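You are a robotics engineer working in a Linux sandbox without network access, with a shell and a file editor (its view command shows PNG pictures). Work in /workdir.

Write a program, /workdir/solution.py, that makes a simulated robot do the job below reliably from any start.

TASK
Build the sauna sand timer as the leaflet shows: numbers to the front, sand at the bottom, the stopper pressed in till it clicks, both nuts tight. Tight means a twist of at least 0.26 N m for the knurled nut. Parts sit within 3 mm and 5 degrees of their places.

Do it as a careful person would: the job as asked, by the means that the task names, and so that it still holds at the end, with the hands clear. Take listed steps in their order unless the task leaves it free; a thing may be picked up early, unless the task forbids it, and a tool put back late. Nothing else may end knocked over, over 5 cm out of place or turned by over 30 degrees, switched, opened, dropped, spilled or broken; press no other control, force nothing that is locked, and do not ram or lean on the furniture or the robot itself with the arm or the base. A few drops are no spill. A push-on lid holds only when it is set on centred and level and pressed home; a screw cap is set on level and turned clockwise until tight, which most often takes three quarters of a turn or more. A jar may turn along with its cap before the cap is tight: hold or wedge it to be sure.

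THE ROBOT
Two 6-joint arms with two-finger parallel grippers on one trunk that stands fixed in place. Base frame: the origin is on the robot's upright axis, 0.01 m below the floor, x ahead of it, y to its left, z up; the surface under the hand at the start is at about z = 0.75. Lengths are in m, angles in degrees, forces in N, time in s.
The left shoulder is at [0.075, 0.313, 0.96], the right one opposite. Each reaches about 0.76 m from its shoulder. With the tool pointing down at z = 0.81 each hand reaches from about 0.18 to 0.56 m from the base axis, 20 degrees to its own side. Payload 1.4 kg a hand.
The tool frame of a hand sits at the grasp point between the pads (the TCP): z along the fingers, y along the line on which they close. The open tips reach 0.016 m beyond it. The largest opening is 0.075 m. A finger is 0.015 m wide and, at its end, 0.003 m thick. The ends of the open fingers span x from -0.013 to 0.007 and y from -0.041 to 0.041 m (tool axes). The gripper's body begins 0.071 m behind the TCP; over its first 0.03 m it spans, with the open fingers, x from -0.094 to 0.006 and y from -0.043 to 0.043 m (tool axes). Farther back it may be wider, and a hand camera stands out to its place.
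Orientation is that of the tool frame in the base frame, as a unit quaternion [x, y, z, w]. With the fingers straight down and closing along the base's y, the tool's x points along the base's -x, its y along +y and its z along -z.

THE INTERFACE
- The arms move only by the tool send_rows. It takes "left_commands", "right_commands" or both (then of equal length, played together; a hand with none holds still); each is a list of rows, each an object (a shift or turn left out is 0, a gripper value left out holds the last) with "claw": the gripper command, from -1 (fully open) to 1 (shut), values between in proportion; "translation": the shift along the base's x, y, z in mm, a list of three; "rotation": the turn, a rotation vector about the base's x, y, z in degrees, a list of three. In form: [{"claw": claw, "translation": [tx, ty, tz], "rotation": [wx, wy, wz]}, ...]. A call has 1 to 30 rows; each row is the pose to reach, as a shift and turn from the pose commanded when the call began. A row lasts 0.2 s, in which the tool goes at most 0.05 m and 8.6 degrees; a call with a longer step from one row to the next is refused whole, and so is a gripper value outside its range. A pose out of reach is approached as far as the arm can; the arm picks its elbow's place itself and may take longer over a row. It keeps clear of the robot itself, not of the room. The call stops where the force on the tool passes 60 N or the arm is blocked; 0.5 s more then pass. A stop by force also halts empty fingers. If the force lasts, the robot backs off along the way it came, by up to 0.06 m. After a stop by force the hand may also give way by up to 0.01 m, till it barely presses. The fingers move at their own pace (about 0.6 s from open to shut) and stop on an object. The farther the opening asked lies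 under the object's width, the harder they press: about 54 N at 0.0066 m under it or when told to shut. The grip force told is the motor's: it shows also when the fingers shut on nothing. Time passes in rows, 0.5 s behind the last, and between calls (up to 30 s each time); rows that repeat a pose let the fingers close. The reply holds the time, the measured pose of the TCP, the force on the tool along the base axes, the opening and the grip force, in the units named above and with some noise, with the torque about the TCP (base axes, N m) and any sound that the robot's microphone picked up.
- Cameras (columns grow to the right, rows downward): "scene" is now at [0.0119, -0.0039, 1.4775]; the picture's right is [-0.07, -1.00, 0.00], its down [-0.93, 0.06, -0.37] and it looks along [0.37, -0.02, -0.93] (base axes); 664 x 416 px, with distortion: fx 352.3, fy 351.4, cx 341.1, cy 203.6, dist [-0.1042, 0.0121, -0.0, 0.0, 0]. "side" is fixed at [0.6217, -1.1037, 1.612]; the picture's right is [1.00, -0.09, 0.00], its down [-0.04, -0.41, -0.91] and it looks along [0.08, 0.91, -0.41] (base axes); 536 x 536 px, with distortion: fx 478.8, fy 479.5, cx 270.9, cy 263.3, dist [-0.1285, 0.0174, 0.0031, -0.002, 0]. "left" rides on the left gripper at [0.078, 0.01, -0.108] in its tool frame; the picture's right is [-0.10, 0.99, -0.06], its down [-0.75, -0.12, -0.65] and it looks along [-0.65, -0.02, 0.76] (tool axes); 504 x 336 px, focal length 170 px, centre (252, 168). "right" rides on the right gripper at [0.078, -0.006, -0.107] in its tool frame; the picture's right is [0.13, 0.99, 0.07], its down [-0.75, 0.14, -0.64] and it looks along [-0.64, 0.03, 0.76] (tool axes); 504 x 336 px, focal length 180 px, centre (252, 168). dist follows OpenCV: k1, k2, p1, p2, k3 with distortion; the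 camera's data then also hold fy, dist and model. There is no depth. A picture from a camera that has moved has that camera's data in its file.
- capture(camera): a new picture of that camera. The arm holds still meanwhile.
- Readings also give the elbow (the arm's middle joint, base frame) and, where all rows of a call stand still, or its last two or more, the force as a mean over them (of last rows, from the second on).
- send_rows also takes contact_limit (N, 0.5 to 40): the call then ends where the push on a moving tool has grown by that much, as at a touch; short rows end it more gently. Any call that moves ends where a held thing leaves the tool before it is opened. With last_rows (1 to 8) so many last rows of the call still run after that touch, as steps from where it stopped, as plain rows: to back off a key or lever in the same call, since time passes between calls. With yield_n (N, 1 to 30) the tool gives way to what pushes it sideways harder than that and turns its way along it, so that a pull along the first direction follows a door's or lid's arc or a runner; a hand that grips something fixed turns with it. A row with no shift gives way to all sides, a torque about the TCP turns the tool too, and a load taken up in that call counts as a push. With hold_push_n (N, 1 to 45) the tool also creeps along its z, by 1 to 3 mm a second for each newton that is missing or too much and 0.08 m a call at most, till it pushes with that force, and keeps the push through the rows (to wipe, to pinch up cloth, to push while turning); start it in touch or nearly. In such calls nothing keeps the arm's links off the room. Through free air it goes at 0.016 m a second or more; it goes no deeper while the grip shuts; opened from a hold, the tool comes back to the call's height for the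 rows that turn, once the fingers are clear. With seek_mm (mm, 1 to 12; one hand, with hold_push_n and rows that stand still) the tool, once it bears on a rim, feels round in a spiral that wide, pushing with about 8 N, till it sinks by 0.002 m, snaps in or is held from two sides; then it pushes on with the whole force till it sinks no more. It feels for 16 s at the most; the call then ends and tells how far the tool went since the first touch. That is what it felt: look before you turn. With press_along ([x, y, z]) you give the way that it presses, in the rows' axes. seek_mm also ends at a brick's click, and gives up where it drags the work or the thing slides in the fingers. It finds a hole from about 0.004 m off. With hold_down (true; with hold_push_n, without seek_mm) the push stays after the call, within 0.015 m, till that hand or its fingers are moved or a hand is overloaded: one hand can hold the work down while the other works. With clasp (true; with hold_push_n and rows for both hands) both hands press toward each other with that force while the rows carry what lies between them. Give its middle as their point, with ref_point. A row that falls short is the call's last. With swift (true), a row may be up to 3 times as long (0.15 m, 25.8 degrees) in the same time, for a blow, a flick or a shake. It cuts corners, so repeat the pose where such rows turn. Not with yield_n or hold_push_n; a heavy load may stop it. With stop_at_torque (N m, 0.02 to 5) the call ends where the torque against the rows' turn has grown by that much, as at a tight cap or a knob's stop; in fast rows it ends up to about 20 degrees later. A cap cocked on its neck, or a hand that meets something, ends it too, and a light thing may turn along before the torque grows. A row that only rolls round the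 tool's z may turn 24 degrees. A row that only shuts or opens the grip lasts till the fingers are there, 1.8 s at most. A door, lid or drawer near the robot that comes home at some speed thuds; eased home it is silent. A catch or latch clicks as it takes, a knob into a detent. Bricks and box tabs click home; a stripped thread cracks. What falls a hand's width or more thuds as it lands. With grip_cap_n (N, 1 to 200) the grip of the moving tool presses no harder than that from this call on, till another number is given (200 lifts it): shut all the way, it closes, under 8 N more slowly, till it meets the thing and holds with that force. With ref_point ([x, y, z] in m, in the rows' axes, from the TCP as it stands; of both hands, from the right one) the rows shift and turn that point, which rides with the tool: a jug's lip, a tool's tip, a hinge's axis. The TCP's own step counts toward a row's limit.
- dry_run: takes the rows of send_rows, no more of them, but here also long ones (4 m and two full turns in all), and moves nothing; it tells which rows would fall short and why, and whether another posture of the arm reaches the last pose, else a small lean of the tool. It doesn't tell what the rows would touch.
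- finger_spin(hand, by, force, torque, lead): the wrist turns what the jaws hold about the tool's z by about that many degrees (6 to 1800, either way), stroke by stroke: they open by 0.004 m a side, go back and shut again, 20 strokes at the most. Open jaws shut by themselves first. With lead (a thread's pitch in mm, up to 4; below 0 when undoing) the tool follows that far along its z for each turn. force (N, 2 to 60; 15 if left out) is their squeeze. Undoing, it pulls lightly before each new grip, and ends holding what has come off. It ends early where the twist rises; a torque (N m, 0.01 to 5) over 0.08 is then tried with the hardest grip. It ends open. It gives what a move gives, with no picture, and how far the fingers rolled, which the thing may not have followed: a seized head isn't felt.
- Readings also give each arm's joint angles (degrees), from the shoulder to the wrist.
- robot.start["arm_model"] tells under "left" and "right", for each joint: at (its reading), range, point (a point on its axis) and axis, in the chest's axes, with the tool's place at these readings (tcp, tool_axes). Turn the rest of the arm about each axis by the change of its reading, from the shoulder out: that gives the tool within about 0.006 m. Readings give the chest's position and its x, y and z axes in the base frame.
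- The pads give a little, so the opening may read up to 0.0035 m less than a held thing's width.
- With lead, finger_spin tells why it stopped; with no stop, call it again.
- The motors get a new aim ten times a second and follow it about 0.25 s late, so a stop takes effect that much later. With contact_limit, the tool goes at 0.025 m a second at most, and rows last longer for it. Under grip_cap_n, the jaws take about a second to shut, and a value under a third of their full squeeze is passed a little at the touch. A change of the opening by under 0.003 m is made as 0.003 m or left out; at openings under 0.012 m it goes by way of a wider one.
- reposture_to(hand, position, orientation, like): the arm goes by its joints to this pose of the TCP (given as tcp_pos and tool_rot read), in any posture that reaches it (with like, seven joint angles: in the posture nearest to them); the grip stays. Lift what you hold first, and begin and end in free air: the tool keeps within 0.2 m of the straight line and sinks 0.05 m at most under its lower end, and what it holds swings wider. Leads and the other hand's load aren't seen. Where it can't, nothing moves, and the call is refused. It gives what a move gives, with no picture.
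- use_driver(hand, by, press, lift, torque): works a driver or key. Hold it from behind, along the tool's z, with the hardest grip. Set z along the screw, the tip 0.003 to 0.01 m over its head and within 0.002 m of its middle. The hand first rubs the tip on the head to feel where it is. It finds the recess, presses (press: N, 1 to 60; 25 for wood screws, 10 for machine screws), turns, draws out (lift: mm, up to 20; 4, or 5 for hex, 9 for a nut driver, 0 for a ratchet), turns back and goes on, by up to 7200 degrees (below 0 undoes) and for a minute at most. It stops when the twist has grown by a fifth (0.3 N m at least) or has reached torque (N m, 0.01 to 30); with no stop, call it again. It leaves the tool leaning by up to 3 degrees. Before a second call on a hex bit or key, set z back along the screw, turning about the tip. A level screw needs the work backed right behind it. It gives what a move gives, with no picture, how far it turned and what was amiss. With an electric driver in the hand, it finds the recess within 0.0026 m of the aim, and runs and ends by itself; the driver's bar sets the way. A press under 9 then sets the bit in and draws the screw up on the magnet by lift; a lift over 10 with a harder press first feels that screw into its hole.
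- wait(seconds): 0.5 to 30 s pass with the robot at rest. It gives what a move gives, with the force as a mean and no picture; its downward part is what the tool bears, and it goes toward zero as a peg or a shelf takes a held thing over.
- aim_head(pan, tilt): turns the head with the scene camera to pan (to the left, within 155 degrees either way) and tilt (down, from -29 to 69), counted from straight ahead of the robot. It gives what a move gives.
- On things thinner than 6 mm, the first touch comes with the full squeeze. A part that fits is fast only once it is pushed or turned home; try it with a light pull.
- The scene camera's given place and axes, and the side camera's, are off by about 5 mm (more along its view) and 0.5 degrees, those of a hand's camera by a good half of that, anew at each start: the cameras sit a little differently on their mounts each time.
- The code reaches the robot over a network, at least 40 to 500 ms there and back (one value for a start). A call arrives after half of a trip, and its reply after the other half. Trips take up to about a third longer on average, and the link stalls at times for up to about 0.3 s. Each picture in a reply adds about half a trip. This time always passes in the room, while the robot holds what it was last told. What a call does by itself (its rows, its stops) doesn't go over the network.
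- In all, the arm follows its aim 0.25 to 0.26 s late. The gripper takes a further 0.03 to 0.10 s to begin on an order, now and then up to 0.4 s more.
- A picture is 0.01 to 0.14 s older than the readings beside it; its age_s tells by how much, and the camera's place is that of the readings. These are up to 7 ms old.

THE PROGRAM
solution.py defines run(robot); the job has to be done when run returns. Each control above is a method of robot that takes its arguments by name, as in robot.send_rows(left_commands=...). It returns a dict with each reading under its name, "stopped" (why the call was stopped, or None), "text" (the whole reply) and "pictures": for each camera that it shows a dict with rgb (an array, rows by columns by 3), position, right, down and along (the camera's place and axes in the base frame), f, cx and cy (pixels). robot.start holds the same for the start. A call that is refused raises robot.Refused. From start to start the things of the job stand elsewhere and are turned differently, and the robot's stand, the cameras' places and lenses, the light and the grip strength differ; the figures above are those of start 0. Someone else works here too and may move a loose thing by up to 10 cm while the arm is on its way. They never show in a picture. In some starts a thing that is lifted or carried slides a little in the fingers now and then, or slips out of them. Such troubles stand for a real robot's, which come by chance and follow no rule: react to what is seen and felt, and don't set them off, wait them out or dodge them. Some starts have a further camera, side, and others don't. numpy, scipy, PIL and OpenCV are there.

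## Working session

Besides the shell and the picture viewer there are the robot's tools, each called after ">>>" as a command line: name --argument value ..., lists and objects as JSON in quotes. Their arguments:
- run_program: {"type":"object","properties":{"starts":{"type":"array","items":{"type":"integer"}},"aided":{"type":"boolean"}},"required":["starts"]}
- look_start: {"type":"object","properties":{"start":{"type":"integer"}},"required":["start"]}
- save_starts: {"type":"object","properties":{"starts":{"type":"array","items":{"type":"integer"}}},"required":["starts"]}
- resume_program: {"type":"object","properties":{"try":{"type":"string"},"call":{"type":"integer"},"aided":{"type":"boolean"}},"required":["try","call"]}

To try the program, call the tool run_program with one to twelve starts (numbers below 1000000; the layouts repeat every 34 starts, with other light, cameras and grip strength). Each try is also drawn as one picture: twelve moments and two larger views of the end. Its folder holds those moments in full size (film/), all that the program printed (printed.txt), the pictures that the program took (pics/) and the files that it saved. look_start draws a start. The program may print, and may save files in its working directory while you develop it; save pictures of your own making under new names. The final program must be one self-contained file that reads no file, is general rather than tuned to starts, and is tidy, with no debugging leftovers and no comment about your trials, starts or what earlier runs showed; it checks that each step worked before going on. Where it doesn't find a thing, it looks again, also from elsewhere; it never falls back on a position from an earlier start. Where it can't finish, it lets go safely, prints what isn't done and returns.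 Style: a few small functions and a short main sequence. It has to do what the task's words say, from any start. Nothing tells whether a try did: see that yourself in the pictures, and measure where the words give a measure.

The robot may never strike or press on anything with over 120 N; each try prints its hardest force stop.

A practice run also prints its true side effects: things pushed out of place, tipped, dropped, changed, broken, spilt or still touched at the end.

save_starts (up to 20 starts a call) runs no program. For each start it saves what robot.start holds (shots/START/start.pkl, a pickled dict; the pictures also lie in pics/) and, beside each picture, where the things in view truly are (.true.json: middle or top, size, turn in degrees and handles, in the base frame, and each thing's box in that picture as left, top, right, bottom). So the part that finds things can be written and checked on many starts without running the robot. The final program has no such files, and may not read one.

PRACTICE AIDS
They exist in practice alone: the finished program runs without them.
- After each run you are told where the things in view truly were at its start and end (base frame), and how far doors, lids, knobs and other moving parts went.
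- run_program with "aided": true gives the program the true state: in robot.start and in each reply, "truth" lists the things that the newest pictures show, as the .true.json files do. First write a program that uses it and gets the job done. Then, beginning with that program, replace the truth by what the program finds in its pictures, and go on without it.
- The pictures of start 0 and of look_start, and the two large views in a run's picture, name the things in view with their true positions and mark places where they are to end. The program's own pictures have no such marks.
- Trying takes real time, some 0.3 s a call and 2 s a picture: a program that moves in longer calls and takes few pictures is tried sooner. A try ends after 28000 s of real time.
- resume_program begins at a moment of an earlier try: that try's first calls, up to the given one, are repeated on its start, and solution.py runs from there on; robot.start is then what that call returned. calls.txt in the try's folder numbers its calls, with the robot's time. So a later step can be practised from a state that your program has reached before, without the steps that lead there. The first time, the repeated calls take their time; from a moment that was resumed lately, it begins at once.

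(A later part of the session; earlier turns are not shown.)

```bash
cd /workdir; sed -n 1354,1910p solution.py
```

```text
def find_board(rig):
    """Finds the board and the base with the head camera, and leaves the head turned to them."""
    for pan, tilt in ((5, 55), (25, 50), (-20, 50), (5, 40)):
        rig.take_in(rig.robot.aim_head(pan=pan, tilt=tilt))
        model, picture = rig.model.copy(), rig.picture("scene")
        ahead = turn(2, pan * DEG) @ pose((0.47, 0, 0.752)) @ turn(2, -np.pi / 2)
        model.put("board", ahead, doubt(80, 8, 0, 10))
        model.put("base", pose(np.array((*JIG, 0)) * MM * model.size), doubt(1.5, 0, 0, 0.5), "board")
        find_mat(model, picture)
        if is_seen(model, [picture], "base"):
            align(model, picture)
            rig.model.adopt(model)
            return picture
    raise Trouble("the kit is nowhere to be seen")


def calibrate(rig, hand):
    """Learns how a hand and its camera really sit, from a few views of the board."""
    model = rig.model
    for index, (x, y, z, yaw, pitch) in enumerate(((200, -60, 230, 25, 70), (130, -30, 190, 55, 50),
                                                   (240, 0, 180, -5, 60))):
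        view = tool_pose(np.array((-x * SIDE[hand], y, z)) * MM, (90 - yaw * SIDE[hand]) * DEG, pitch * DEG)
        rig.travel(hand, model.where("board") @ view)
        picture = rig.picture(hand)
        if index == 0:
            fingers = [name for name in FINGERS if name.startswith(hand)]
            model.fit([picture], fingers, step=model.search([picture], fingers))
            find_mat(model, picture)
        align(model, picture)


def survey(rig):
    """Finds the kit, and learns the arms' errors. A part that doesn't show yet is looked for again in its turn."""
    for hand in HANDS:
        rig.drive(hand, route(rig.model, hand, PARKED[hand], PARKED[hand][2, 3]))
        rig.parked.add(hand)
    picture = find_board(rig)
    for name, (home, within) in HOMES.items():
        near = np.array(home) * MM * rig.model.size
        if not locate(rig.model, [picture], name, near, within * MM):
            rig.model.put(name, pose(near), doubt(2, 0.5, 0.5, 2), "board")
    for hand in ("right", "left"):
        calibrate(rig, hand)


# ---------------------------------------------------------------- choosing grips and views

# place: the part's foot (mm) in the frame of what bears it; rim: the height at which it meets its hole or rod;
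# slack: how far above its place it is let go; squeeze: N; play: how far off it may be and still go in.
Part = namedtuple("Part", "place rim slack squeeze play bearer", defaults=[0.8, "base"])
PARTS = {
    "scale": Part((*SLOT, 8), BASE_TOP, 0, 35, 0.55),
    "glass": Part((*SEAT, 8), BASE_TOP, 0, 20, 0.55),
    "spindle 1": Part((*RODS[1], 20), ROD_TOP, 1, 45),
    "spindle 2": Part((*RODS[0], 20), ROD_TOP, 1, 45),
    "crossbar": Part((*SEAT, 120), ROD_TOP, 0.5, 40),
    "stopper": Part((*SEAT, 127), 134, 2, 25),
    "washer 1": Part((*RODS[1], 134), ROD_TOP, 5.5, 20),
    "washer 2": Part((*RODS[0], 134), ROD_TOP, 5.5, 20),
    "nut 1": Part((*RODS[1], 138.3), ROD_TOP, 8, 25),
    "nut 2": Part((*RODS[0], 138.3), ROD_TOP, 8, 25),
}
# A nut jolts the timer as it catches its thread. So the right hand sets the first one on, and the left covers a washer.
FIRST_NUT, FAR_WASHER, ASTRIDE = "nut 1", "washer 2", 0.0145
# The spindle that the scale leans on when it has to be gripped anew, and its place meanwhile.
PROP, ON_PEG = "spindle 1", Part((*SPINDLE_PEGS[1], 0), PEG_TOP, 1, 45, bearer="mat")

# How a part can be pinched: where (mm ahead, aside and up, as the hand comes), its width there, how the hand
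# may be pitched (the middle one is the best) and is turned and canted (degrees), and whether it bears a push.
Hold = namedtuple("Hold", "point width pitches yaw cant firm", defaults=(0, 0, True))
ANY, STEEP = range(10, 91, 8), range(42, 91, 6)
HOLDS = {
    "scale": [Hold((0, 0, 97), 50, ANY, yaw) for yaw in (90, 270)]
             + [Hold((-8, 0, 90), 5, ANY, yaw) for yaw in (0, 180)],
    "glass": [Hold((0, 0, z), 26, ANY) for z in (100, 108, 88)],
    "spindle": [Hold((0, 0, z), 21, ANY) for z in (84, 50)],
    "crossbar": [Hold((x, 0, 11.3), 44, STEEP) for x in (0, -25, 25)]
                + [Hold((x, -1.2 * side, 10.8), 46, STEEP, 0, 18 * side) for x in (0, -50) for side in (1, -1)]
                + [Hold((-2, -17.8 * side, 8.3), 16, (82, 90, 98), 0, 38 * side, False) for side in (1, -1)],
    "stopper": [Hold((0, 0, 18.5), 34, STEEP)],
    "washer": [Hold((0, 0, z), 24, STEEP) for z in (7, 10)],
    "nut": [Hold((0, 0, 12), 26, STEEP)],
}
# For a part that lies on its side: how far above its middle and where along it (mm), its width, and the hand's turns.
LYING_HOLDS = {"scale": (7.5, (53, 90), 50, (90, 270)), "glass": (4, (25,), 26, (0,)), "spindle": (4, (50,), 21, (0,)),
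               "stopper": (4, (13,), 34, (0,)), "nut": (4, (7,), 26, (0,))}
FIRST_TURN = 45 * DEG
NUT_OPENING = 0.046
STROKE_STEP = 8
FREE_MAT = [(x, y, 0) for x, y in zip(np.linspace(-0.15, 0.15, 7), itertools.cycle((-0.06, -0.09)))]
STAND_OFF = 0.025
SWEEP = 0.006
# A canted hand meets the mat so much sooner than the crossbar in it.
CANT_DROP = 0.007

# A hand's pose in the part's frame, how well it does (from 0 to 1), and whether it bears a push.
Grip = namedtuple("Grip", "score hand width pose firm")
GOOD_ENOUGH = 0.25


def place_of(model, name, height=0.0):
    part = model.parts[name]
    return model.where(part.bearer) @ pose(np.array(part.place) * MM * model.size + height * UP)


def rim_height(model, name):
    """How far above its place the part meets its hole or rod."""
    return (model.parts[name].rim - model.parts[name].place[2]) * MM * model.size


def is_in_place(model, name):
    T, within = inverse(place_of(model, name)) @ model.where(name), 11 if kind(name) == "nut" else 4
    return (np.linalg.norm(T[:2, 3]) < within * MM and abs(T[2, 3]) < (1 + within + PARTS[name].slack) * MM
            and T[2, 2] > 0.9 and (name != "scale" or T[1, 1] > 0.9))


def way_in(model, name):
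    """Where the part is let go, and where it is held for a first look before it goes in."""
    offset = (0, -0.015, 0.03) if PARTS[name].rim == BASE_TOP else (0, 0, 0.02)
    return [place_of(model, name, PARTS[name].slack * MM) @ turn(2, -FIRST_TURN * (kind(name) == "nut")),
            place_of(model, name, rim_height(model, name)) @ pose(offset)]


def way_down(at, short=0.0):
    return [lifted(at, short), lifted(at, 0.05)]


def spins_of(name):
    """The turns about its foot that leave a part as good as before."""
    return [turn(2, yaw * DEG) for yaw in range(0, 360, {"scale": 360, "crossbar": 180}.get(name, 15))]


def easiest(room, grips, way, width):
    """The score of the grip that best reaches both ends of a way, and that grip."""
    model, hand, (low, high) = room.model, room.hand, way

    def comfort(grip):
        first = ease(model, hand, low @ grip)
        if first < 0:
            return first
        lean = abs(model.joints_for(hand, low @ grip)[0][4] - np.pi / 2)
        return min(first, ease(model, hand, high @ grip)) * (1 - 0.1 * lean) * trust(model, hand, low @ grip)

    best = (0.0, None)
    for bound, grip in sorted(((comfort(grip), grip) for grip in grips), key=score_of, reverse=True):
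        if bound <= best[0]:
            break
        if room.gap(low @ grip, width + SWEEP) > 0.3 * MM:
            gap = min(room.best_opening(lifted(low, height) @ grip, width)[0] for height in (0.007, 0.02))
            best = max(best, (bound * min(1, gap / 0.007), grip), key=score_of)
    return best


def is_lying(model, name):
    return model.where(name)[2, 2] < 0.7 and kind(name) in LYING_HOLDS


def holds_of(model, name):
    if not is_lying(model, name):
        return HOLDS[kind(name)]
    above, alongs, width, yaws = LYING_HOLDS[kind(name)]
    return HOLDS[kind(name)] + [Hold((x, 0, z), width, range(pitch - 40, pitch + 41, 10), yaw, 0, False)
                                for z in alongs for yaw in yaws for x, pitch in ((-above, 0), (above, 180))]


def grips_at(model, name, way):
    """For either hand and each hold, the best grip on the part if it stood at the low end of a way."""
    holds, model, grips = holds_of(model, name), model.copy(), []
    model.put(name, way[0], np.zeros(6))
    for room in (Room(model, hand, ignore=HANDS) for hand in HANDS):
        for order, hold in enumerate(holds):
            point, width = np.array(hold.point) * MM * model.size, hold.width * MM * model.size
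            for pitch in hold.pitches:
                T = turn(2, hold.yaw * DEG) @ pose(point) @ turn(0, hold.cant * DEG) @ turn(1, (90 + pitch) * DEG)
                score, T = easiest(room, [spin @ T @ inverse(PINCH) for spin in spins_of(name)], way, width)
                liking = 1 - 0.03 * order - 0.3 * abs(pitch - np.mean(hold.pitches)) / np.ptp(hold.pitches)
                grips.append(Grip(score * liking, room.hand, width, T, hold.firm))
    return grips


def placing_grips(model, name):
    liking = {"left": 0.15 if name == FIRST_NUT else 1, "right": 1}
    return [grip._replace(score=grip.score * grip.firm * liking[grip.hand])
            for grip in grips_at(model, name, way_in(model, name))]


def best_of_both(taking, leaving):
    """The grip that does best both for taking a part and for leaving it."""
    scores = np.minimum([grip.score for grip in taking], [grip.score for grip in leaving])
    return taking[scores.argmax()]._replace(score=scores.max())


def direct_grip(model, name):
    return best_of_both(grips_at(model, name, way_down(model.where(name))), placing_grips(model, name))


def is_pegged(model):
    return np.linalg.norm(model.where(PROP, "board")[:3, 3] / model.size / MM - ON_PEG.place) < 4


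def resting_spots(model, name):
    """Free spots where the part can be left for a while.

    The scale topples unless it leans on a spindle, and a spindle that is not on its peg bears only a light lean.
    """
    board, spots = model.where("board"), []
    if name == "scale":
        posts, foot, lean = ([PROP], 0.033, 9.5) if is_pegged(model) else (["spindle 1", "spindle 2"], 0.025, 5.5)
        spots += [(post, model.where(post) @ turn(2, yaw * DEG) @ pose((0, foot * side * model.size, 0.4 * MM))
                   @ turn(0, lean * side * DEG)) for post in posts if model.where(post)[2, 2] > 0.99
                  for yaw in range(0, 360, 15 * len(posts)) for side in (1, -1)]
    else:
        spots += [(None, board @ pose(at) @ turn(2, yaw * DEG))
                  for at in FREE_MAT for yaw in range(0, 360 // len(spins_of(name)), 30)]
    if name == "crossbar":
        on_rails = board @ pose(np.append(np.mean(RAILS, 0), 8) * MM * model.size)
        spots += [("board", on_rails @ turn(2, yaw * DEG)) for yaw in range(-40, 41, 10)]
    if is_lying(model, name):
        spots += [(None, board @ pose(at) @ turn(2, yaw * DEG) @ on_its_side(name) @ turn(2, face * DEG))
                  for at in FREE_MAT for yaw in (-120, -90, 90, 120) for face in (0, 180)[:1 + (name == "scale")]]
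    rooms = {prop: Room(model, "left", ignore=(*HANDS, name, prop)) for prop in dict(spots)}
    return [at for prop, at in spots if rooms[prop].tree.query(carry(at, KIT[name].cloud))[0].min() > 0.008]


def stopovers(model, name):
    """For each resting spot: how well the part gets on from there, its pose, and the grips that can leave it there."""
    spots, last = resting_spots(model, name), placing_grips(model, name)
    taking = [grips_at(model, name, way_down(at)) for at in spots]
    leaving = [grips_at(model, name, way_down(at, CANT_DROP)) for at in spots] if name == "crossbar" else taking
    direct = [best_of_both(grips, last).score for grips in taking]
    return [(max(score, *(0.3 * min(s, best_of_both(grips, g).score) for s, g in zip(direct, leaving))), at, left)
            for score, at, grips, left in zip(direct, spots, taking, leaving)]


def choose_grip(model, name):
    """A grip that takes the part to its place, or else to a spot where it can be gripped anew."""
    options = [direct_grip(model, name)]
    if options[0].score < GOOD_ENOUGH:
        first = grips_at(model, name, way_down(model.where(name)))
        for onward, _, grips in stopovers(model, name):
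            grip = best_of_both(first, grips)
            options.append(grip._replace(score=0.35 * min(grip.score, onward)))
    grip = max(options, key=score_of)
    if grip.score <= 0:
        raise Trouble(f"no hand can take the {name} to its place")
    return grip


def best_spin(model, name, way):
    """How well the held part can be left at the low end of a way, and how it is best turned for that."""
    hand, held = model.parents[name], model.values[name]
    score, grip = easiest(Room(model, hand, ignore=HANDS), [spin @ inverse(held) for spin in spins_of(name)],
                          [lifted(way[0], 0.002), way[1]], model.opening[hand])
    return score, grip @ held if score else None


def choose_stopover(model, name, last_resort):
    """Where the held part is best left, so that another grip can take it on."""
    options = [(0.0, last_resort)]
    for onward, at, _ in stopovers(model, name):
        score, spin = best_spin(model, name, way_down(at, CANT_DROP * (name == "crossbar")))
        if score:
            options.append((min(score, onward) + 0.05 * (score + onward), at @ spin))
    return max(options, key=score_of)[1]


def steepest_pose(model, point):
    """The hand whose shut fingers can point down on a point most steeply, and its pose."""
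    rooms, spot = [Room(model, hand, ignore=HANDS) for hand in HANDS], pose(point)
    for pitch in range(74, 10, -4):
        poses = [tool_pose((0, 0, 0), yaw * DEG, pitch * DEG) @ inverse(FINGERTIP) for yaw in range(-90, 91, 5)]
        score, T, hand = max(((*easiest(room, poses, [lifted(spot, 0.004), lifted(spot, 0.02)], 0), room.hand)
                              for room in rooms), key=score_of)
        if score > 0.5:
            return hand, spot @ T
    raise Trouble("no hand reaches there")


def covering_pose(model, hand, point, works):
    """The pose from a point in which a hand's fingers stand on either side of it, clear of the other hand's work."""
    room, spot = Room(model, hand), pose(point)
    for T in works:
        room.add_hand(T, model.opening[OTHER[hand]] + max(PLAYS))
    for pitch in (42, 34, 26):
        poses = [turn(2, yaw * DEG) @ tool_pose((2 * MM, 0, 0), 0, pitch * DEG) @ inverse(FINGERTIP)
                 for yaw in range(-100, 101, 10)]
        score, T = easiest(room, poses, [lifted(spot, 0.01), lifted(spot, 0.03)], ASTRIDE)
        if score > GOOD_ENOUGH:
            return T
    raise Trouble(f"the {hand} hand has no room there")


def prodding_pose(model, way):
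    """A hand, and the pose from the scale's place in which its shut fingers touch the back (1) or the front (-1)."""
    place, options = place_of(model, "scale"), []
    for hand, side in SIDE.items():
        room = Room(model, hand, ignore=(*HANDS, "scale"))
        for height, yaw, pitch in itertools.product((55, 75, 90), range(18, 103, 6), (0, 15, 30, 45)):
            T = tool_pose(np.array((-19 * side, 0, height)) * MM * model.size, (90 - yaw * side) * DEG, pitch * DEG)
            T = T @ turn(2, -side * np.pi / 2 if way > 0 else 0) @ pose((0, 0, -0.014))
            x, y, z = carry(T, FINGER_CLOUD).T / model.size
            T = pose((0, way * (2.5 * MM - min(way * y[(np.abs(x) < 0.026) & (z < 0.106)])) * model.size, 0)) @ T
            touch, ready = place @ T, place @ pose((0, way * STAND_OFF, 0)) @ T
            score = min(ease(model, hand, touch), ease(model, hand, ready))
            if score > 0:
                gap = min(room.gap(lifted(touch, rise), 0) for rise in (0, 2 * SAG))
                score = min(score, 0.2 + gap / 0.008, room.gap(ready, 0) / 0.015)
                options.append((score * trust(model, hand, touch), hand, T))
    score, hand, T = max(options, key=score_of, default=(0, None, None))
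    if score <= 0:
        raise Trouble("no finger reaches the scale")
    return hand, T


def view_pose(model, hand, name, targets, along, works=()):
    """A pose from which the hand's camera sees points at a part along a line, clear of the other hand's work."""
    room, model, worker = Room(model, hand), model.copy(), OTHER[hand]
    fixtures = [other for other in KIT if other not in PARTS or model.parents[other] != "board"]
    for T in works:
        room.add_hand(T, model.opening[worker] + max(PLAYS))
        model.joints[worker] = model.joints_for(worker, T)[0]
    focus, lens, views = np.mean(targets, 0), model.values[hand + " lens"][:3, 3], []
    distances = [d for d in (0.14, 0.17, 0.21, 0.27, 0.35) if d > 2.2 * np.linalg.norm(targets - focus, axis=1).max()]
    for yaw, slope, distance, aside, above in itertools.product(
            range(-100, 101, 15), (12, 32, 52), distances, (-33, 0, 33), (5, 22)):
        sight = tool_pose(focus, yaw * DEG, slope * DEG)[:3, 2]
        eye = focus - distance * sight
        T = tool_pose(eye, (yaw + aside) * DEG, (slope + 40 - above) * DEG) @ pose(-lens)
        views.append((abs(unit(along) @ sight) / distance, eye, T))
    best = (0.0, None)
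    for bound, eye, T in sorted(views, key=score_of, reverse=True):
        if bound <= best[0]:
            break
        if ease(model, hand, T) > 0.2 and room.gap(T, model.opening[hand]) > 0.025:
            model.joints[hand] = model.joints_for(hand, T)[0]
            in_sight = np.mean(~model.hidden(eye, targets, ignore=[name, *fixtures]))
            score = bound * in_sight ** 2 * trust(model, hand, T)
            if score > best[0] and room.way_to(T):
                best = (score, T)
    return best


def longest_stroke(model, name):
    """The hand that can turn a nut farthest in one go, and its poses from the nut's foot, clockwise."""
    place, strokes = pose(place_of(model, name)[:3, 3]), []
    for hand, pitch in itertools.product(HANDS, range(82, 10, -8)):
        room = Room(model, hand, ignore=(*HANDS, name))
        poses = [tool_pose(UP * 0.0115, yaw * DEG, pitch * DEG) @ inverse(PINCH)
                 for yaw in range(180, -181, -STROKE_STEP)]
        for free, run in itertools.groupby(poses, key=lambda T: ease(model, hand, lifted(place, 0.02) @ T) > 0.3
                                           and room.gap(place @ T, NUT_OPENING) > 0.003):
            run = list(run)
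            strokes.append((free * (len(run) - 1) * np.sqrt(pitch) * trust(model, hand, place @ run[0]), hand, run))
    score, hand, stroke = max(strokes, key=score_of)
    if not score:
        raise Trouble(f"no hand can turn {name}")
    return hand, stroke


# ---------------------------------------------------------------- taking parts

SLIPS = [np.array([slide * MM, 0.5 * MM, slide * MM, 3 * DEG, 8 * DEG, 2 * DEG]) for slide in (4, 12)]
SKEW = doubt(0, 0, 0, 4)
GRASP_DOUBT = np.array([1 * MM, 0.7 * MM, 1 * MM, 0.7 * DEG, 1.0 * DEG, 0.7 * DEG])
IN_PLANE = np.array([1, 1, 1, 0.3, 1, 0.3])
LIFT, DIP, THIN, SKID = 40 * MM, 3 * MM, 6.5 * MM, 1.7 * MM
GOLDEN_ANGLE = 137.5 * DEG
STEADYING, PULL = 3.0, 2.7
NUDGED = doubt(0.5, 0, 0, 0.4)
SETTLING = doubt(1, 5, 2, 1)
REGIONS = np.array([(x, y, 0) for x in (-0.52, -0.26, 0, 0.26, 0.52) for y in (-0.11, 0.09)])


def follow_shift(model, pictures, name, doubts):
    """Follows a part that shows clearly better a little off where it is thought to be. Says if it did."""
    trial = refit(model, pictures, name, doubts)
    before, after = (edge_lengths(m, pictures, name)[0] for m in (model, trial))
    distance = np.linalg.norm(carry(trial.values[name] - model.values[name], KIT[name].middle))
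    shifted = after > 1.15 * before + 1 + distance / (5 * MM) and is_seen(trial, pictures, name)
    if shifted:
        model.adopt(trial)
    return shifted


def confirm(rig, pictures, name, doubts):
    """Says if the part is about where it is thought to be."""
    follow_shift(rig.model, pictures, name, doubts)
    return is_seen(rig.model, pictures, name)


def on_mat(model, name):
    """The point of the board under a part."""
    return model.where(name, "board")[:3, 3] * (1, 1, 0)


def bring_camera(rig, name, targets, along):
    """Brings a hand's camera to where it sees some points at a part along a line. Gives that hand."""
    score, T, hand = max(((*view_pose(rig.model, hand, name, targets, along), hand) for hand in HANDS), key=score_of)
    if not score:
        raise Trouble("no camera gets close enough")
    rig.travel(hand, T)
    return hand


def points_of(model, name):
    return carry(model.where(name), KIT[name].cloud[::len(KIT[name].cloud) // 100] * model.size)


def come_close(rig, name, along):
    return bring_camera(rig, name, points_of(rig.model, name), along)


def second_view(rig, hand, name, targets, along, works):
    """Brings the free hand's camera beside a hand's work, if it can. Gives the cameras to look with."""
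    score, T = view_pose(rig.model, OTHER[hand], name, targets, along, works)
    if score:
        with contextlib.suppress(Trouble):
            rig.travel(OTHER[hand], T)
            return [hand, OTHER[hand]]
    rig.park(OTHER[hand])
    return [hand]


def hiding_places(model, name):
    """Where a lost part may have come to rest: points over the board, each with its range, the likeliest first."""
    last, tops = model.where(name, "board")[:3, 3], {"base": BASE_TOP}
    if model.parents["crossbar"] == "base":
        tops["crossbar"] = 14
    places = [(near, 0.18) for near in (on_mat(model, name), *REGIONS)]
    if kind(name) in ("stopper", "washer", "nut"):
        places += [(carry(model.where(under, "board"), UP * top * MM * model.size), 0.07)
                   for under, top in tops.items()]
    return sorted(places, key=lambda place: np.linalg.norm((place[0] - last) * (1, 1, 0.6)))


def search_for(rig, name, overview):
    """Looks for a part from either side, where it was last and then all over, till it shows clearly."""
    model, finds = rig.model, []
    for near, within in hiding_places(model, name):
        pictures, targets = [overview], carry(model.where("board"), near + grid(0.081, 0.081, 0.04))
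        for side in (1, -1):
            with contextlib.suppress(Trouble):
                pictures += rig.look(bring_camera(rig, name, targets, np.array((0.6, side, -1.3))), unsure=[name])
                pictures[-1].over_board = inverse(model.where("board")) @ model.camera_frame(pictures[-1])[0]
            rig.park(*HANDS)
        if locate(model, pictures, name, near, within):
            finds.append((sighting(model, pictures, name), model.values[name]))
            if finds[-1][0] > CLEAR[kind(name)] + 0.17:
                return
    if not finds:
        raise Trouble(f"the {name} is nowhere to be seen")
    model.put(name, max(finds, key=score_of)[1], doubt(2, 2, 2, 2), "board")


def take_stock(rig, wanted):
    """Looks over the mat with the hands out of the way, and searches for loose parts that have left their spots."""
    model = rig.model
    rig.park(*HANDS)
    pictures = rig.look("scene")
    for name in PARTS:
        if name == wanted and (rig.after_mishap or is_gone(model, pictures, name)):
            search_for(rig, name, *pictures)
        elif model.parents[name] == "board" and is_gone(model, pictures, name):
            locate(model, pictures, name, on_mat(model, name), 0.12)
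    rig.after_mishap = False


def read_scale(rig):
    """Looks at a face of the scale from close by, to tell its front from its back and its top from its foot."""
    model = rig.model
    pictures = rig.look(come_close(rig, "scale", model.where("scale")[:3, 1]))
    if not confirm(rig, pictures, "scale", doubt(5, 0.5, 2, 8)):
        model.hang("scale", "board")
        raise Trouble("the scale is no longer there")
    for clear, axis in itertools.product((0.4, 0.13), (1, 2, 1, 2)):
        if model.ticks(pictures, clear=clear):
            return
        model.turn_round("scale", axis)
    if model.outlines(pictures, ["ticks"]):
        model.turn_round("scale", 2)


def squared_up(held, opening):
    """A thin wall, if it is pinched aslant, swings square with the pads as far as they close on it."""
    slant = Rotation.align_vectors([(0, 1, 0)], [held[:3, 1] * np.sign(held[1, 1])])[0].as_rotvec()
    swing = max(0.0, np.linalg.norm(slant) - np.interp(opening, (THIN, 13.3 * MM), (0, 38 * DEG)))
    return PINCH @ from_step(np.append(np.zeros(3), unit(slant) * swing)) @ inverse(PINCH) @ held


def look_in_hand(rig, name, cameras):
    """Sees how the held part lies in the fingers. Like pictures must not add up, so each look starts afresh.

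    A scale that is pinched by its faces can shift only between the pads, and that hand's camera sees it edge on.
    """
    model, hand = rig.model, rig.model.parents[name]
    pictures = rig.look(*cameras, unsure=[name])
    if model.opening[hand] < EMPTY:
        raise Trouble(f"the {name} has slipped out")
    by_faces = name == "scale" and model.opening[hand] < THIN
    freedom, telling = (IN_PLANE, pictures[1:]) if by_faces else (1, pictures)
    if by_faces or name == "crossbar":
        rig.grasp, model.values[name] = (squared_up(T, model.opening[hand]) for T in (rig.grasp, model.values[name]))
    step = np.zeros(len(model.spread))
    step[model.slots[name]] = to_step(inverse(rig.grasp) @ model.values[name])
    model.put(name, rig.grasp, SKEW * bool(name == "scale" and not by_faces and model.ticks(pictures[:1])), hand)
    model.unsettle(name, GRASP_DOUBT * freedom)
    model.fit(pictures, [name], step=step)
    if any([follow_shift(model, telling, name, doubts * freedom ** 2) for doubts in SLIPS]):
        rig.grasp = model.values[name]
    elif is_gone(model, pictures, name):
        rig.holds_firmly = False


def clear_height(model, hand, T):
    """How far above T even shut fingers would be well clear of everything."""
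    room, tips = Room(model, hand, ignore=HANDS), carry(T, FINGER_CLOUD)
    return next((h for h in np.arange(0.02, 0.12, 0.005) if room.tree.query(tips + h * UP)[0].min() > 0.018), 0.12)


def take(rig, name):
    """Picks a part up, with a look at it before the fingers close and another once it is lifted."""
    model, grip = rig.model, choose_grip(rig.model, name)
    hand = grip.hand

    def goal(height):
        return lifted(model.where(name) @ grip.pose, height)

    def open_for(height):
        rig.open(hand, Room(model, hand).best_opening(goal(height), grip.width)[1])

    rig.park(OTHER[hand])
    open_for(0.008)
    rig.travel(hand, goal(clear_height(model, hand, goal(0))))
    for height in (0.008, 0):
        pictures, shows_well = rig.look(hand), height and kind(name) != "washer"
        if not confirm(rig, pictures, name, doubt(5, 0.5, 0.5, 3)) and (shows_well or is_gone(model, pictures, name)):
            raise Trouble(f"the {name} is no longer there")
        open_for(height)
        rig.settle(hand, PINCH, goal(height) @ PINCH, 1.3 * MM + height / 2, landing=3 * MM)
    rig.shut(hand, PARTS[name].squeeze)
    may_swing = name == "crossbar" and not grip.firm
    if not max(EMPTY, grip.width - (11 if may_swing else 5) * MM) < model.opening[hand] < grip.width + 3 * MM:
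        raise Trouble(f"the fingers missed the {name}")
    rig.taken_from = model.where(name)
    model.hang(name, hand)
    rig.grasp, rig.took_firmly, rig.holds_firmly = model.values[name], grip.firm, grip.firm
    if rig.rise(hand, LIFT) > 0.25 * LIFT and rig.rise(hand, LIFT) > 0.7 * LIFT:
        rig.slide(hand, rig.taken_from @ inverse(rig.grasp), 5 * MM)
        let_go(rig, name)
        raise Trouble(f"the {name} sticks")
    look_in_hand(rig, name, [hand])


# ---------------------------------------------------------------- putting parts down
```

```bash
cd /workdir; sed -n 1910,2408p solution.py
```

```text
def cover(rig, hand, name, works):
    """Sets a hand's fingertips on a washer, astride its rod, and holds it down."""
    model = rig.model

    def top():
        return carry(model.where(name), 2 * KIT[name].middle * model.size)

    T = covering_pose(model, hand, top(), works)
    rig.open(hand, ASTRIDE)
    rig.travel(hand, pose(top() + 0.03 * UP) @ T)
    for height in (0.016, 0):
        rig.look(hand, unsure=[FIRST_NUT])
        rig.settle(hand, FINGERTIP, pose(top() + height * UP) @ T @ FINGERTIP, 1.5 * MM + height / 10, landing=3 * MM)
    rig.guide(hand, [model.where(hand)] * 2, STEADYING)
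    model.loosen("base", NUDGED)


def watch(rig, name, poses):
    """Brings the free hand's camera beside the held part's poses, if it can. Gives the cameras to look with."""
    model, hand = rig.model, rig.model.parents[name]
    works = [at @ inverse(model.values[name]) for at in poses]
    if name == FIRST_NUT:
        with contextlib.suppress(Trouble):
            cover(rig, OTHER[hand], FAR_WASHER, works)
            return [hand, OTHER[hand]]
    targets = carry(poses[-1], np.vstack([circle(12, z, sides=6) for z in (-8, 2, 8)]) * MM)
    along = np.cross(UP, (poses[-1] - works[-1] @ model.values[hand + " lens"])[:3, 3])
    return second_view(rig, hand, name, targets, along, works)


def lower(rig, name, goal, depth):
    """Lowers the held part toward a pose so deep under the rim, till it meets something. Gives the height left.

    The steps grow only once the part is well in, since a long one against a catch would lever the base up.
    """
    model, hand, held_back, stride = rig.model, rig.model.parents[name], 0, 3 * MM
    miss = (model.where(name) - goal)[:3, 3]
    while miss[2] > 1.2 * MM and held_back < (2 if rig.force(hand)[2] > TOUCH else 9) * MM:
        drop = min(stride, max(2 * MM, miss[2]))
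        rig.nudge(hand, -np.append(0.5 * miss[:2] * (drop > 10 * MM), drop))
        last, miss = miss, (model.where(name) - goal)[:3, 3]
        short = miss[2] - last[2] + drop
        longest = (4 if miss[2] > depth - 19 * MM else 20) * MM
        held_back, stride = (0, min(3 * stride, longest)) if short < 0.4 * drop else (held_back + short, 3 * MM)
        if held_back and np.linalg.norm((miss - last)[:2]) > SKID:
            break
    return miss[2]


def setback(rig, message):
    """The trouble of a part that won't go in. The same grip gets a second try, but no third."""
    rig.holds_firmly = not rig.after_mishap
    return Trouble(message)


def slides_home(rig, name, spin):
    """Lowers the held part, and says if it got to its place.

    Where it catches deep inside, it is eased aside, most often against the way in which the hand skids.
    """
    model, hand, slack = rig.model, rig.model.parents[name], PARTS[name].slack * MM
    goal, depth = place_of(model, name, slack) @ spin, rim_height(model, name) - slack
    for angle in np.array([0, 50, -50, 180, 0, 100, -100, 20, 0]) * DEG:
        left = lower(rig, name, goal, depth)
        if left < 2 * MM or left > depth - 7 * MM:
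            return left < 2 * MM
        aside = pose(carry(turn(2, angle), 4 * MM * unit((goal - model.where(name))[:3, 3] * (1, 1, 0))))
        rig.slide(hand, aside @ lifted(goal, left + SAG) @ inverse(model.values[name]), 4 * MM)
    rig.slide(hand, lifted(goal, depth + 2 * SAG) @ inverse(model.values[name]), 5 * MM)
    raise setback(rig, f"the {name} jams")


def start_thread(rig, name):
    """Turns the held nut a little on its rod. Says if it then holds against a pull too light to lift the timer."""
    model, hand = rig.model, rig.model.parents[name]
    start, foot = model.where(hand), model.where(name)[:3, 3]
    turns = (swung(start, foot, FIRST_TURN * share) for share in eased(14))
    rig.guide(hand, [start, *itertools.takewhile(lambda T: ease(model, hand, T) > 0, turns)], STEADYING)
    rest = model.where(hand)
    for pull in range(3, 7):
        rig.guide(hand, [rest] * 2, -pull)
        if rig.force(hand)[2] < -PULL:
            break
        if (model.where(hand) - rest)[2, 3] > 5 * MM:
            return False
    rig.guide(hand, [rest] * 2, 0)
    return True


def goes_in(rig, name, spin, offset):
    """Brings the held part down once, a little off its place. Says if it went all the way in."""
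    model, hand, rim = rig.model, rig.model.parents[name], rim_height(rig.model, name)
    dip = 1.5 * MM if kind(name) == "nut" else DIP
    aim = pose(offset) @ place_of(model, name, rim - dip) @ spin
    rig.hop(hand, aim @ inverse(model.values[name]))
    short = (model.where(name) - aim)[2, 3]
    if kind(name) == "nut":
        return (short < 4.5 * MM or rig.force(hand)[2] > TOUCH) and start_thread(rig, name)
    rests_on_rim = short > 0.65 * DIP and rig.force(hand)[2] > TOUCH
    return not rests_on_rim and slides_home(rig, name, spin)


def feel_in(rig, name, spin, cameras):
    """Looks at the held part just above its place, and tries spots ever farther round it till it goes in.

    When the hand skids, the part may swing in the fingers, so it is looked at again.
    """
    model, hand, rim = rig.model, rig.model.parents[name], rim_height(rig.model, name)
    angles, off_thread = itertools.count(0, GOLDEN_ANGLE), 7 * MM * (kind(name) == "nut")

    def look_at(height):
        rig.settle(hand, model.values[name], place_of(model, name, rim + off_thread + height) @ spin, height / 2)
        look_in_hand(rig, name, cameras)
        if not rig.holds_firmly:
            raise Trouble(f"the {name} has turned in the fingers")

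    look_at(0.01)
    for spread, height, twist in ((1, 4.5, 0), (1, 8, 0), (1.2, 6, 2), (1.3, 10, -2), (1.8, 5, 0)):
        twisted, skid = spin @ turn(2, twist * DEG * (name == "scale")), np.inf
        for distance in spread * model.parts[name].play * MM * np.sqrt(range(6)):
            if skid > SKID:
                look_at(height * MM)
            offset = distance * turn(2, next(angles))[:3, 0]
            if goes_in(rig, name, twisted, offset):
                return
            skid = np.linalg.norm((model.where(name) - place_of(model, name))[:2, 3] - offset[:2])
        model.loosen("base", NUDGED)
    raise setback(rig, f"the {name} doesn't go in")


def let_go(rig, name):
    model, hand = rig.model, rig.model.parents[name]
    model.hang(name, "board")
    room, width = Room(model, hand), model.opening[hand]
    rig.open(hand, room.best_opening(model.where(hand), width)[1])
    rig.rise(hand, clear_height(model, hand, model.where(hand)))


def set_down(rig, name, landing=7 * MM):
    """Leaves the held part on the mat, or on what it meets up to `landing` above it."""
    model, hand, at = rig.model, rig.model.parents[name], choose_stopover(rig.model, name, rig.taken_from)
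    spot = inverse(model.where("board")) @ at
    rig.park(OTHER[hand])
    rig.travel(hand, lifted(at, 0.03) @ inverse(model.values[name]))
    room, T, opening = Room(model, hand), at @ inverse(model.values[name]), model.opening[hand] + SWEEP
    short = MM * sum(room.gap(lifted(T, height), opening) < 0 for height in np.arange(0, CANT_DROP, MM))
    for height in (0.01, 0):
        look_in_hand(rig, name, [hand, "scene"])
        rig.settle(hand, model.values[name], lifted(model.where("board") @ spot, short + height),
                   2 * MM + height / 4, landing)
    let_go(rig, name)
    model.put(name, spot, np.zeros(6), "board")
    model.unsettle(name, resting_doubt(name))
    if not confirm(rig, rig.look(hand), name, doubt(4, 0.2, 0.2, 4)):
        raise Trouble(f"the {name} did not stay standing")


def insert(rig, name, spin):
    """Puts the held part in its place, lets go, and sees that it stays there."""
    model, hand, rim = rig.model, rig.model.parents[name], rim_height(rig.model, name)
    rig.park(OTHER[hand])
    rig.travel(hand, way_in(model, name)[1] @ spin @ inverse(model.values[name]))
    cameras = watch(rig, name, [way_in(model, name)[0] @ spin, place_of(model, name, rim) @ spin])
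    feel_in(rig, name, spin, cameras)
    let_go(rig, name)
    if name == FIRST_NUT:
        rig.rise(OTHER[hand], 0.03)
    bearer = model.parts[name].bearer
    place = inverse(model.where(bearer)) @ place_of(model, name, rim if kind(name) == "nut" else 0) @ spin
    model.put(name, place, doubt(0.5, 1.5, 0.7, 0.3), bearer)
    model.loosen("base", NUDGED)
    pictures, aslant = rig.look(*cameras), model.where("base")[:3, :2] @ (-SIDE[hand], 1)
    seen = (confirm(rig, pictures, name, SETTLING) and not any(is_gone(model, [one], name) for one in pictures)
            or confirm(rig, rig.look(come_close(rig, name, aslant)), name, SETTLING))
    if not seen or not is_in_place(model, name):
        model.hang(name, "board")
        raise Trouble(f"the {name} is not in its place")


def put_up_prop(rig):
    """Puts a spindle on its peg, if the scale will need something firm to lean on."""
    model = rig.model
    if is_pegged(model) or direct_grip(model, "scale").score >= GOOD_ENOUGH:
        return
    model.parts[PROP] = ON_PEG
    if direct_grip(model, PROP).score > 0.1:
        fit(rig, PROP, None)
        model.hang(PROP, "board")
    model.parts[PROP] = PARTS[PROP]


def mount(rig, name):
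    """Puts a part in its place, by way of the mat if one grip won't do."""
    model, bearer = rig.model, rig.model.parts[name].bearer
    for _ in range(5):
        if model.parents[name] == "board":
            take_stock(rig, name)
            if name == "scale":
                read_scale(rig)
        if model.parents[name] == bearer or model.parents[name] == "board" and is_in_place(model, name):
            return model.hang(name, bearer)
        if model.parents[name] == "board":
            if name == "scale":
                put_up_prop(rig)
            take(rig, name)
        score, spin = best_spin(model, name, way_in(model, name))
        if score > 0.05 and rig.holds_firmly:
            return insert(rig, name, spin)
        # If it can't be set down either, this grip gets another try.
        rig.holds_firmly = rig.took_firmly
        set_down(rig, name)
    raise Trouble(f"no grip brings the {name} to its place")


# ---------------------------------------------------------------- pressing and screwing

NUT_TURNS = 7
TIGHT = 0.26
# By how much a nut's twist has to pass that. Each time that the pads slip on it, less will do.
MARGINS = (0.12, 0.06, 0.03, 0.0)


def make_finger(rig, hand):
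    """Shuts a hand where there is nothing for it to catch hold of."""
    rig.park(*HANDS)
    rig.shut(hand, 20)


def check_seat(rig, hand, name):
    """Sees how deep a part sits in its place."""
    pictures = rig.look(hand)
    follow_shift(rig.model, pictures, name, doubt(0.5, 2, 0.5, 0))
    if is_gone(rig.model, pictures, name):
        rig.model.hang(name, "board")
        raise Trouble(f"the {name} has left its place")


def check_washer(rig, name):
    """Sees that a washer is still on its rod. A jolt to the light base can throw it off."""
    pictures = rig.look(come_close(rig, name, np.array((1, 0, -1))))
    if not confirm(rig, pictures, name, doubt(0.7, 0.5, 0.5, 0)):
        rig.model.hang(name, "board")
        raise Trouble(f"the {name} has left its rod")


def press(rig, name):
    """Presses straight down on a part, harder and harder, till it clicks."""
    model = rig.model

    def top():
        return carry(model.where(name), 2 * KIT[name].middle * model.size)

    hand, T = steepest_pose(model, top())
    make_finger(rig, hand)
    rig.travel(hand, lifted(T, 0.02))
    check_seat(rig, hand, name)
    rig.settle(hand, FINGERTIP, pose(top() + 0.003 * UP, T[:3, :3]), 1.5 * MM)
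    joints, leaning = joint_angles(hand, rig.aim[hand])[0], rig.leaning(hand, model.joints[hand], FINGERTIP)
    for force in range(4, 57, 4):
        rig.drive(hand, [joints + leaning * f for f in (force - 3, force - 2, force - 1, force, force)])
        drift = (model.where(hand) @ FINGERTIP)[:3, 3] - top()
        if rig.heard_click or np.linalg.norm(drift[:2]) > 0.008:
            break
    rig.drive(hand, [joints + leaning * f for f in range(force + 2, -1, -3)])
    rig.slide(hand, lifted(T, 0.025), 0.005)
    model.loosen(name, doubt(0.3, 1.5, 0.5, 0))
    model.loosen("base", NUDGED)
    if not rig.heard_click:
        raise Trouble(f"the {name} did not click")


def run_down(rig, hand, name, stroke, limit):
    """Turns the gripped nut through one stroke. Gives the twist at its end, or None if the nut got stiff."""
    model = rig.model
    foot = pose(model.where(name)[:3, 3])
    offset = pose((inverse(foot @ stroke[0]) @ model.where(hand))[:3, 3] * (1, 0, 1))
    poses = [foot @ T @ offset for T in (stroke[0], between(stroke[0], stroke[1], 0.35), *stroke[1:])]
    for half in (poses[:len(poses) // 2 + 1], poses[len(poses) // 2:]):
        try:
            rig.guide(hand, half, STEADYING, stop_at_torque=limit)
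        except Trouble:
            return None
        if rig.twist(hand, name) > limit:
            return None
    return rig.twist(hand, name)


def wind_up(rig, hand, name, friction):
    """Turns the gripped nut on in small steps till it is well tight. Gives the twist that it bore."""
    model, twists, borne = rig.model, [0.0], 0.0
    start, foot = model.where(hand), model.where(name)[:3, 3]
    for count in range(1, 10):
        rig.guide(hand, [swung(start, foot, count * 5 * DEG)], STEADYING)
        twists.append(rig.twist(hand, name) - friction)
        borne = max(borne, np.mean(twists[-2:]))
        rolled_off = abs(model.where(name, hand)[0, 3] - carry(inverse(start), foot)[0]) > 0.005
        if borne > TIGHT + MARGINS[0] or rolled_off or count >= 4 and borne < 0.07:
            break
    return borne


def tighten(rig, name):
    """Runs a nut down its rod stroke by stroke, and turns it tight."""
    model, (hand, stroke) = rig.model, longest_stroke(rig.model, name)
    frictions, stiff, windings, per_turn = [0.05], False, [], 360 / STROKE_STEP / (len(stroke) - 1)

    def foot(height=0.0):
        return pose(model.where(name)[:3, 3] + height * UP)

    rig.park(OTHER[hand])
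    rig.open(hand, NUT_OPENING)
    rig.travel(hand, foot(0.025) @ stroke[0])
    for count in range(int(2 * NUT_TURNS * per_turn)):
        if count % 3 == 0 or stiff:
            check_seat(rig, hand, name)
        rig.settle(hand, PINCH, foot() @ stroke[0] @ PINCH, np.array([1.3, 1.3, 2]) * MM)
        rig.shut(hand, 200 if stiff else 40)
        if stiff:
            margin = np.take(MARGINS, sum(borne > TIGHT / 2 for borne in windings), mode="clip")
            windings.append(wind_up(rig, hand, name, np.median(frictions)))
            tight, stiff = windings[-1] > TIGHT + margin, windings[-1] > TIGHT / 2
        else:
            twist = run_down(rig, hand, name, stroke, 0.18 + 0.03 * min(len(windings), 4))
            tight, stiff = False, twist is None or count > (NUT_TURNS + 1.5) * per_turn
            frictions += [] if stiff else [twist]
        rig.open(hand, NUT_OPENING)
        if tight:
            print(f"{name.capitalize()} is tight, with a twist of {windings[-1]:.2f} N m.")
            rig.rise(hand, 0.03)
            return
        reached = np.argmin([np.linalg.norm(turn_between(T, model.where(hand))) for T in stroke])
        rig.follow(hand, [foot(0.007) @ T for T in stroke[reached::-1]])
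        model.loosen(name, doubt(0, 0.7, 0, 0))
        model.loosen("base", NUDGED)
    raise Trouble(f"{name} did not get tight")


# ---------------------------------------------------------------- keeping the scale upright

def lean_of_scale(rig, *cameras):
    """Looks how far the scale's middle lies behind its place. Its slot is wide enough for it to lean either way."""
    model, pictures, trials = rig.model, rig.look(*cameras, unsure=["scale"]), []
    place = inverse(model.where("base")) @ place_of(model, "scale")
    for lean in np.linspace(-6, 6, 7) * DEG:
        trial = model.copy()
        trial.put("scale", place @ turn(0, lean), doubt(0.4, 0.3, 1.5, 0.5) * (1, 1, 1, 1, 0.1, 1), "base")
        trial.fit(pictures, ["scale"])
        trials.append((edge_lengths(trial, pictures, "scale")[0], trial))
    model.adopt(max(trials, key=score_of)[1])
    if not is_seen(model, pictures, "scale"):
        raise Trouble("the scale can't be seen in its slot")
    return carry(inverse(place) @ model.values["scale"], KIT["scale"].middle)[1]


def prod_scale(rig, way, enough):
    """Pushes the scale from behind (1) or from the front (-1), bit by bit, till only so much of its lean is left."""
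    model, (hand, touch) = rig.model, prodding_pose(rig.model, way)

    def goal(distance):
        return place_of(model, "scale") @ pose((0, way * distance, 0)) @ touch

    make_finger(rig, hand)
    rig.travel(hand, goal(STAND_OFF))
    cameras = second_view(rig, hand, "scale", points_of(model, "scale"), model.where("base")[:3, 0],
                          [goal(STAND_OFF), goal(0)])
    rig.look(*cameras, unsure=["scale"])
    try:
        for distance in np.array([15, 9, 6, *np.arange(4, -4.1, -1)]) * MM:
            shift = 0.8 * (goal(distance) - model.where(hand))[:3, 3]
            rig.follow(hand, [pose(shift * share) @ rig.command(hand) for share in np.linspace(0, 1, 7)[1:]])
            if distance < 5 * MM and way * lean_of_scale(rig, *cameras) < enough:
                break
    finally:
        rig.withdraw(hand, goal(STAND_OFF), way * model.where("base")[:3, 1])


def rock_back(rig):
    """Tips the built timer back a little, since no finger gets in front of the scale any more."""
    model, base = rig.model, rig.model.where("base")
    hand, T = steepest_pose(model, carry(base, np.array((0, -45, 118)) * MM * model.size))
    room, along = Room(model, hand, ignore=HANDS), base[:3, :3] @ unit(np.array([0, 1, 0.38]))
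    touch = min((pose(base[:3, 1] * reach * MM) @ T for reach in range(25)), key=lambda at: abs(room.gap(at, 0)))
    make_finger(rig, hand)
    rig.travel(hand, lifted(T, 0.012))
    rig.look(hand)
    rig.settle(hand, FINGERTIP, T @ FINGERTIP, 2 * MM)
    start = rig.command(hand)
    for _ in range(10):
        left = 0.009 - (model.where(hand) - touch)[:3, 3] @ along
        if left < 0.7 * MM:
            break
        rig.slide(hand, pose(along * np.clip(0.6 * left, 1.5 * MM, 0.01)) @ rig.command(hand), 2 * MM)
    rig.slide(hand, start, 2 * MM)
    model.loosen("base", NUDGED)


def straighten(rig, name):
    """Looks at the scale from the side, and stands it up if it leans. If it falls back, the next push goes farther."""
    model, way, enough = rig.model, 0, 0
    for upright in np.linspace(1.7, 2.7, 13) * MM:
        lean = lean_of_scale(rig, come_close(rig, name, model.where("base")[:3, 0]))
        if abs(lean) < upright:
            return
        way, enough = np.sign(lean), enough - 0.7 * MM if np.sign(lean) == way else 0.9 * MM
        if way < 0 and model.parents["crossbar"] == "base":
            rock_back(rig)
        else:
            prod_scale(rig, way, enough)


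def faces_front(rig):
    read_scale(rig)
    return np.diag(rig.model.values["scale"]).min() > 0


def check_scale(rig, name):
    """Sees that the numbers face the front. A lean doesn't hold up the work, since it is seen to again at the end."""
    if not faces_front(rig):
        back_off(rig)
        if not faces_front(rig):
            rig.model.hang(name, "board")
            raise Trouble(f"the {name} is the wrong way round")
    with contextlib.suppress(Trouble):
        straighten(rig, name)


# ---------------------------------------------------------------- the job

# The parts in the leaflet's order, and what is done to each once it is in its place.
STEPS = [("scale", check_scale), ("glass", None), ("spindle 1", None), ("spindle 2", None),
         ("crossbar", None), ("stopper", press), ("washer 1", None), ("washer 2", None), ("nut 1", None),
         ("washer 2", check_washer), ("nut 1", tighten), ("washer 2", check_washer), ("nut 2", tighten),
         ("scale", straighten)]
TRIES = 8


def back_off(rig):
    """Brings both hands up out of the work, opens those that hold no part, and notes a part that was lost."""
    model = rig.model
    if "board" in model.values:
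        model.loosen("board", doubt(2, 0, 0, 0.3))
    for hand in set(HANDS) - rig.parked:
        load = rig.load(hand)
        model.mishaps[hand].append(model.where(hand))
        with contextlib.suppress(Trouble):
            if not load and model.opening[hand] > EMPTY:
                rig.open(hand, model.opening[hand] + min(PLAYS))
            rig.rise(hand, 0.03)
        if load and model.opening[hand] < EMPTY:
            model.put(load[0], pose(on_mat(model, load[0])), resting_doubt(load[0]), "board")


def fit(rig, name, finish):
    """Mounts a part and finishes it off, and tries again after a mishap."""
    rig.after_mishap = False
    for _ in range(TRIES):
        try:
            mount(rig, name)
            return finish and finish(rig, name)
        except Trouble as trouble:
            print(f"{name.capitalize()}: {trouble}.")
            back_off(rig)
            rig.after_mishap = True
    raise Trouble(f"too much went wrong with the {name}")


def parts_astray(rig):
    """Takes the hands away for a last look, and gives the parts that are off their places."""
    model = rig.model
    rig.park(*HANDS)
    rig.look("scene")
    return [name for name in PARTS
            if np.linalg.norm(carry(model.where(name) - place_of(model, name), KIT[name].middle)) > 3 * MM]


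def leave(rig):
    """Puts back what is still held, and takes the hands away."""
    back_off(rig)
    for hand in HANDS:
        with contextlib.suppress(Trouble):
            if rig.load(hand):
                set_down(rig, rig.load(hand)[0], landing=0.03)
        with contextlib.suppress(Trouble):
            rig.park(hand)


def run(robot):
    rig, todo = Rig(robot), list(STEPS)
    try:
        survey(rig)
        while todo:
            fit(rig, *todo[0])
            todo.pop(0)
        astray = parts_astray(rig)
        print(f"Not in place: {', '.join(astray)}." if astray else "The sand timer is built.")
    except Trouble as trouble:
        print(f"Stopped: {trouble}. Not done:", ", ".join(dict(todo)))
        leave(rig)
```

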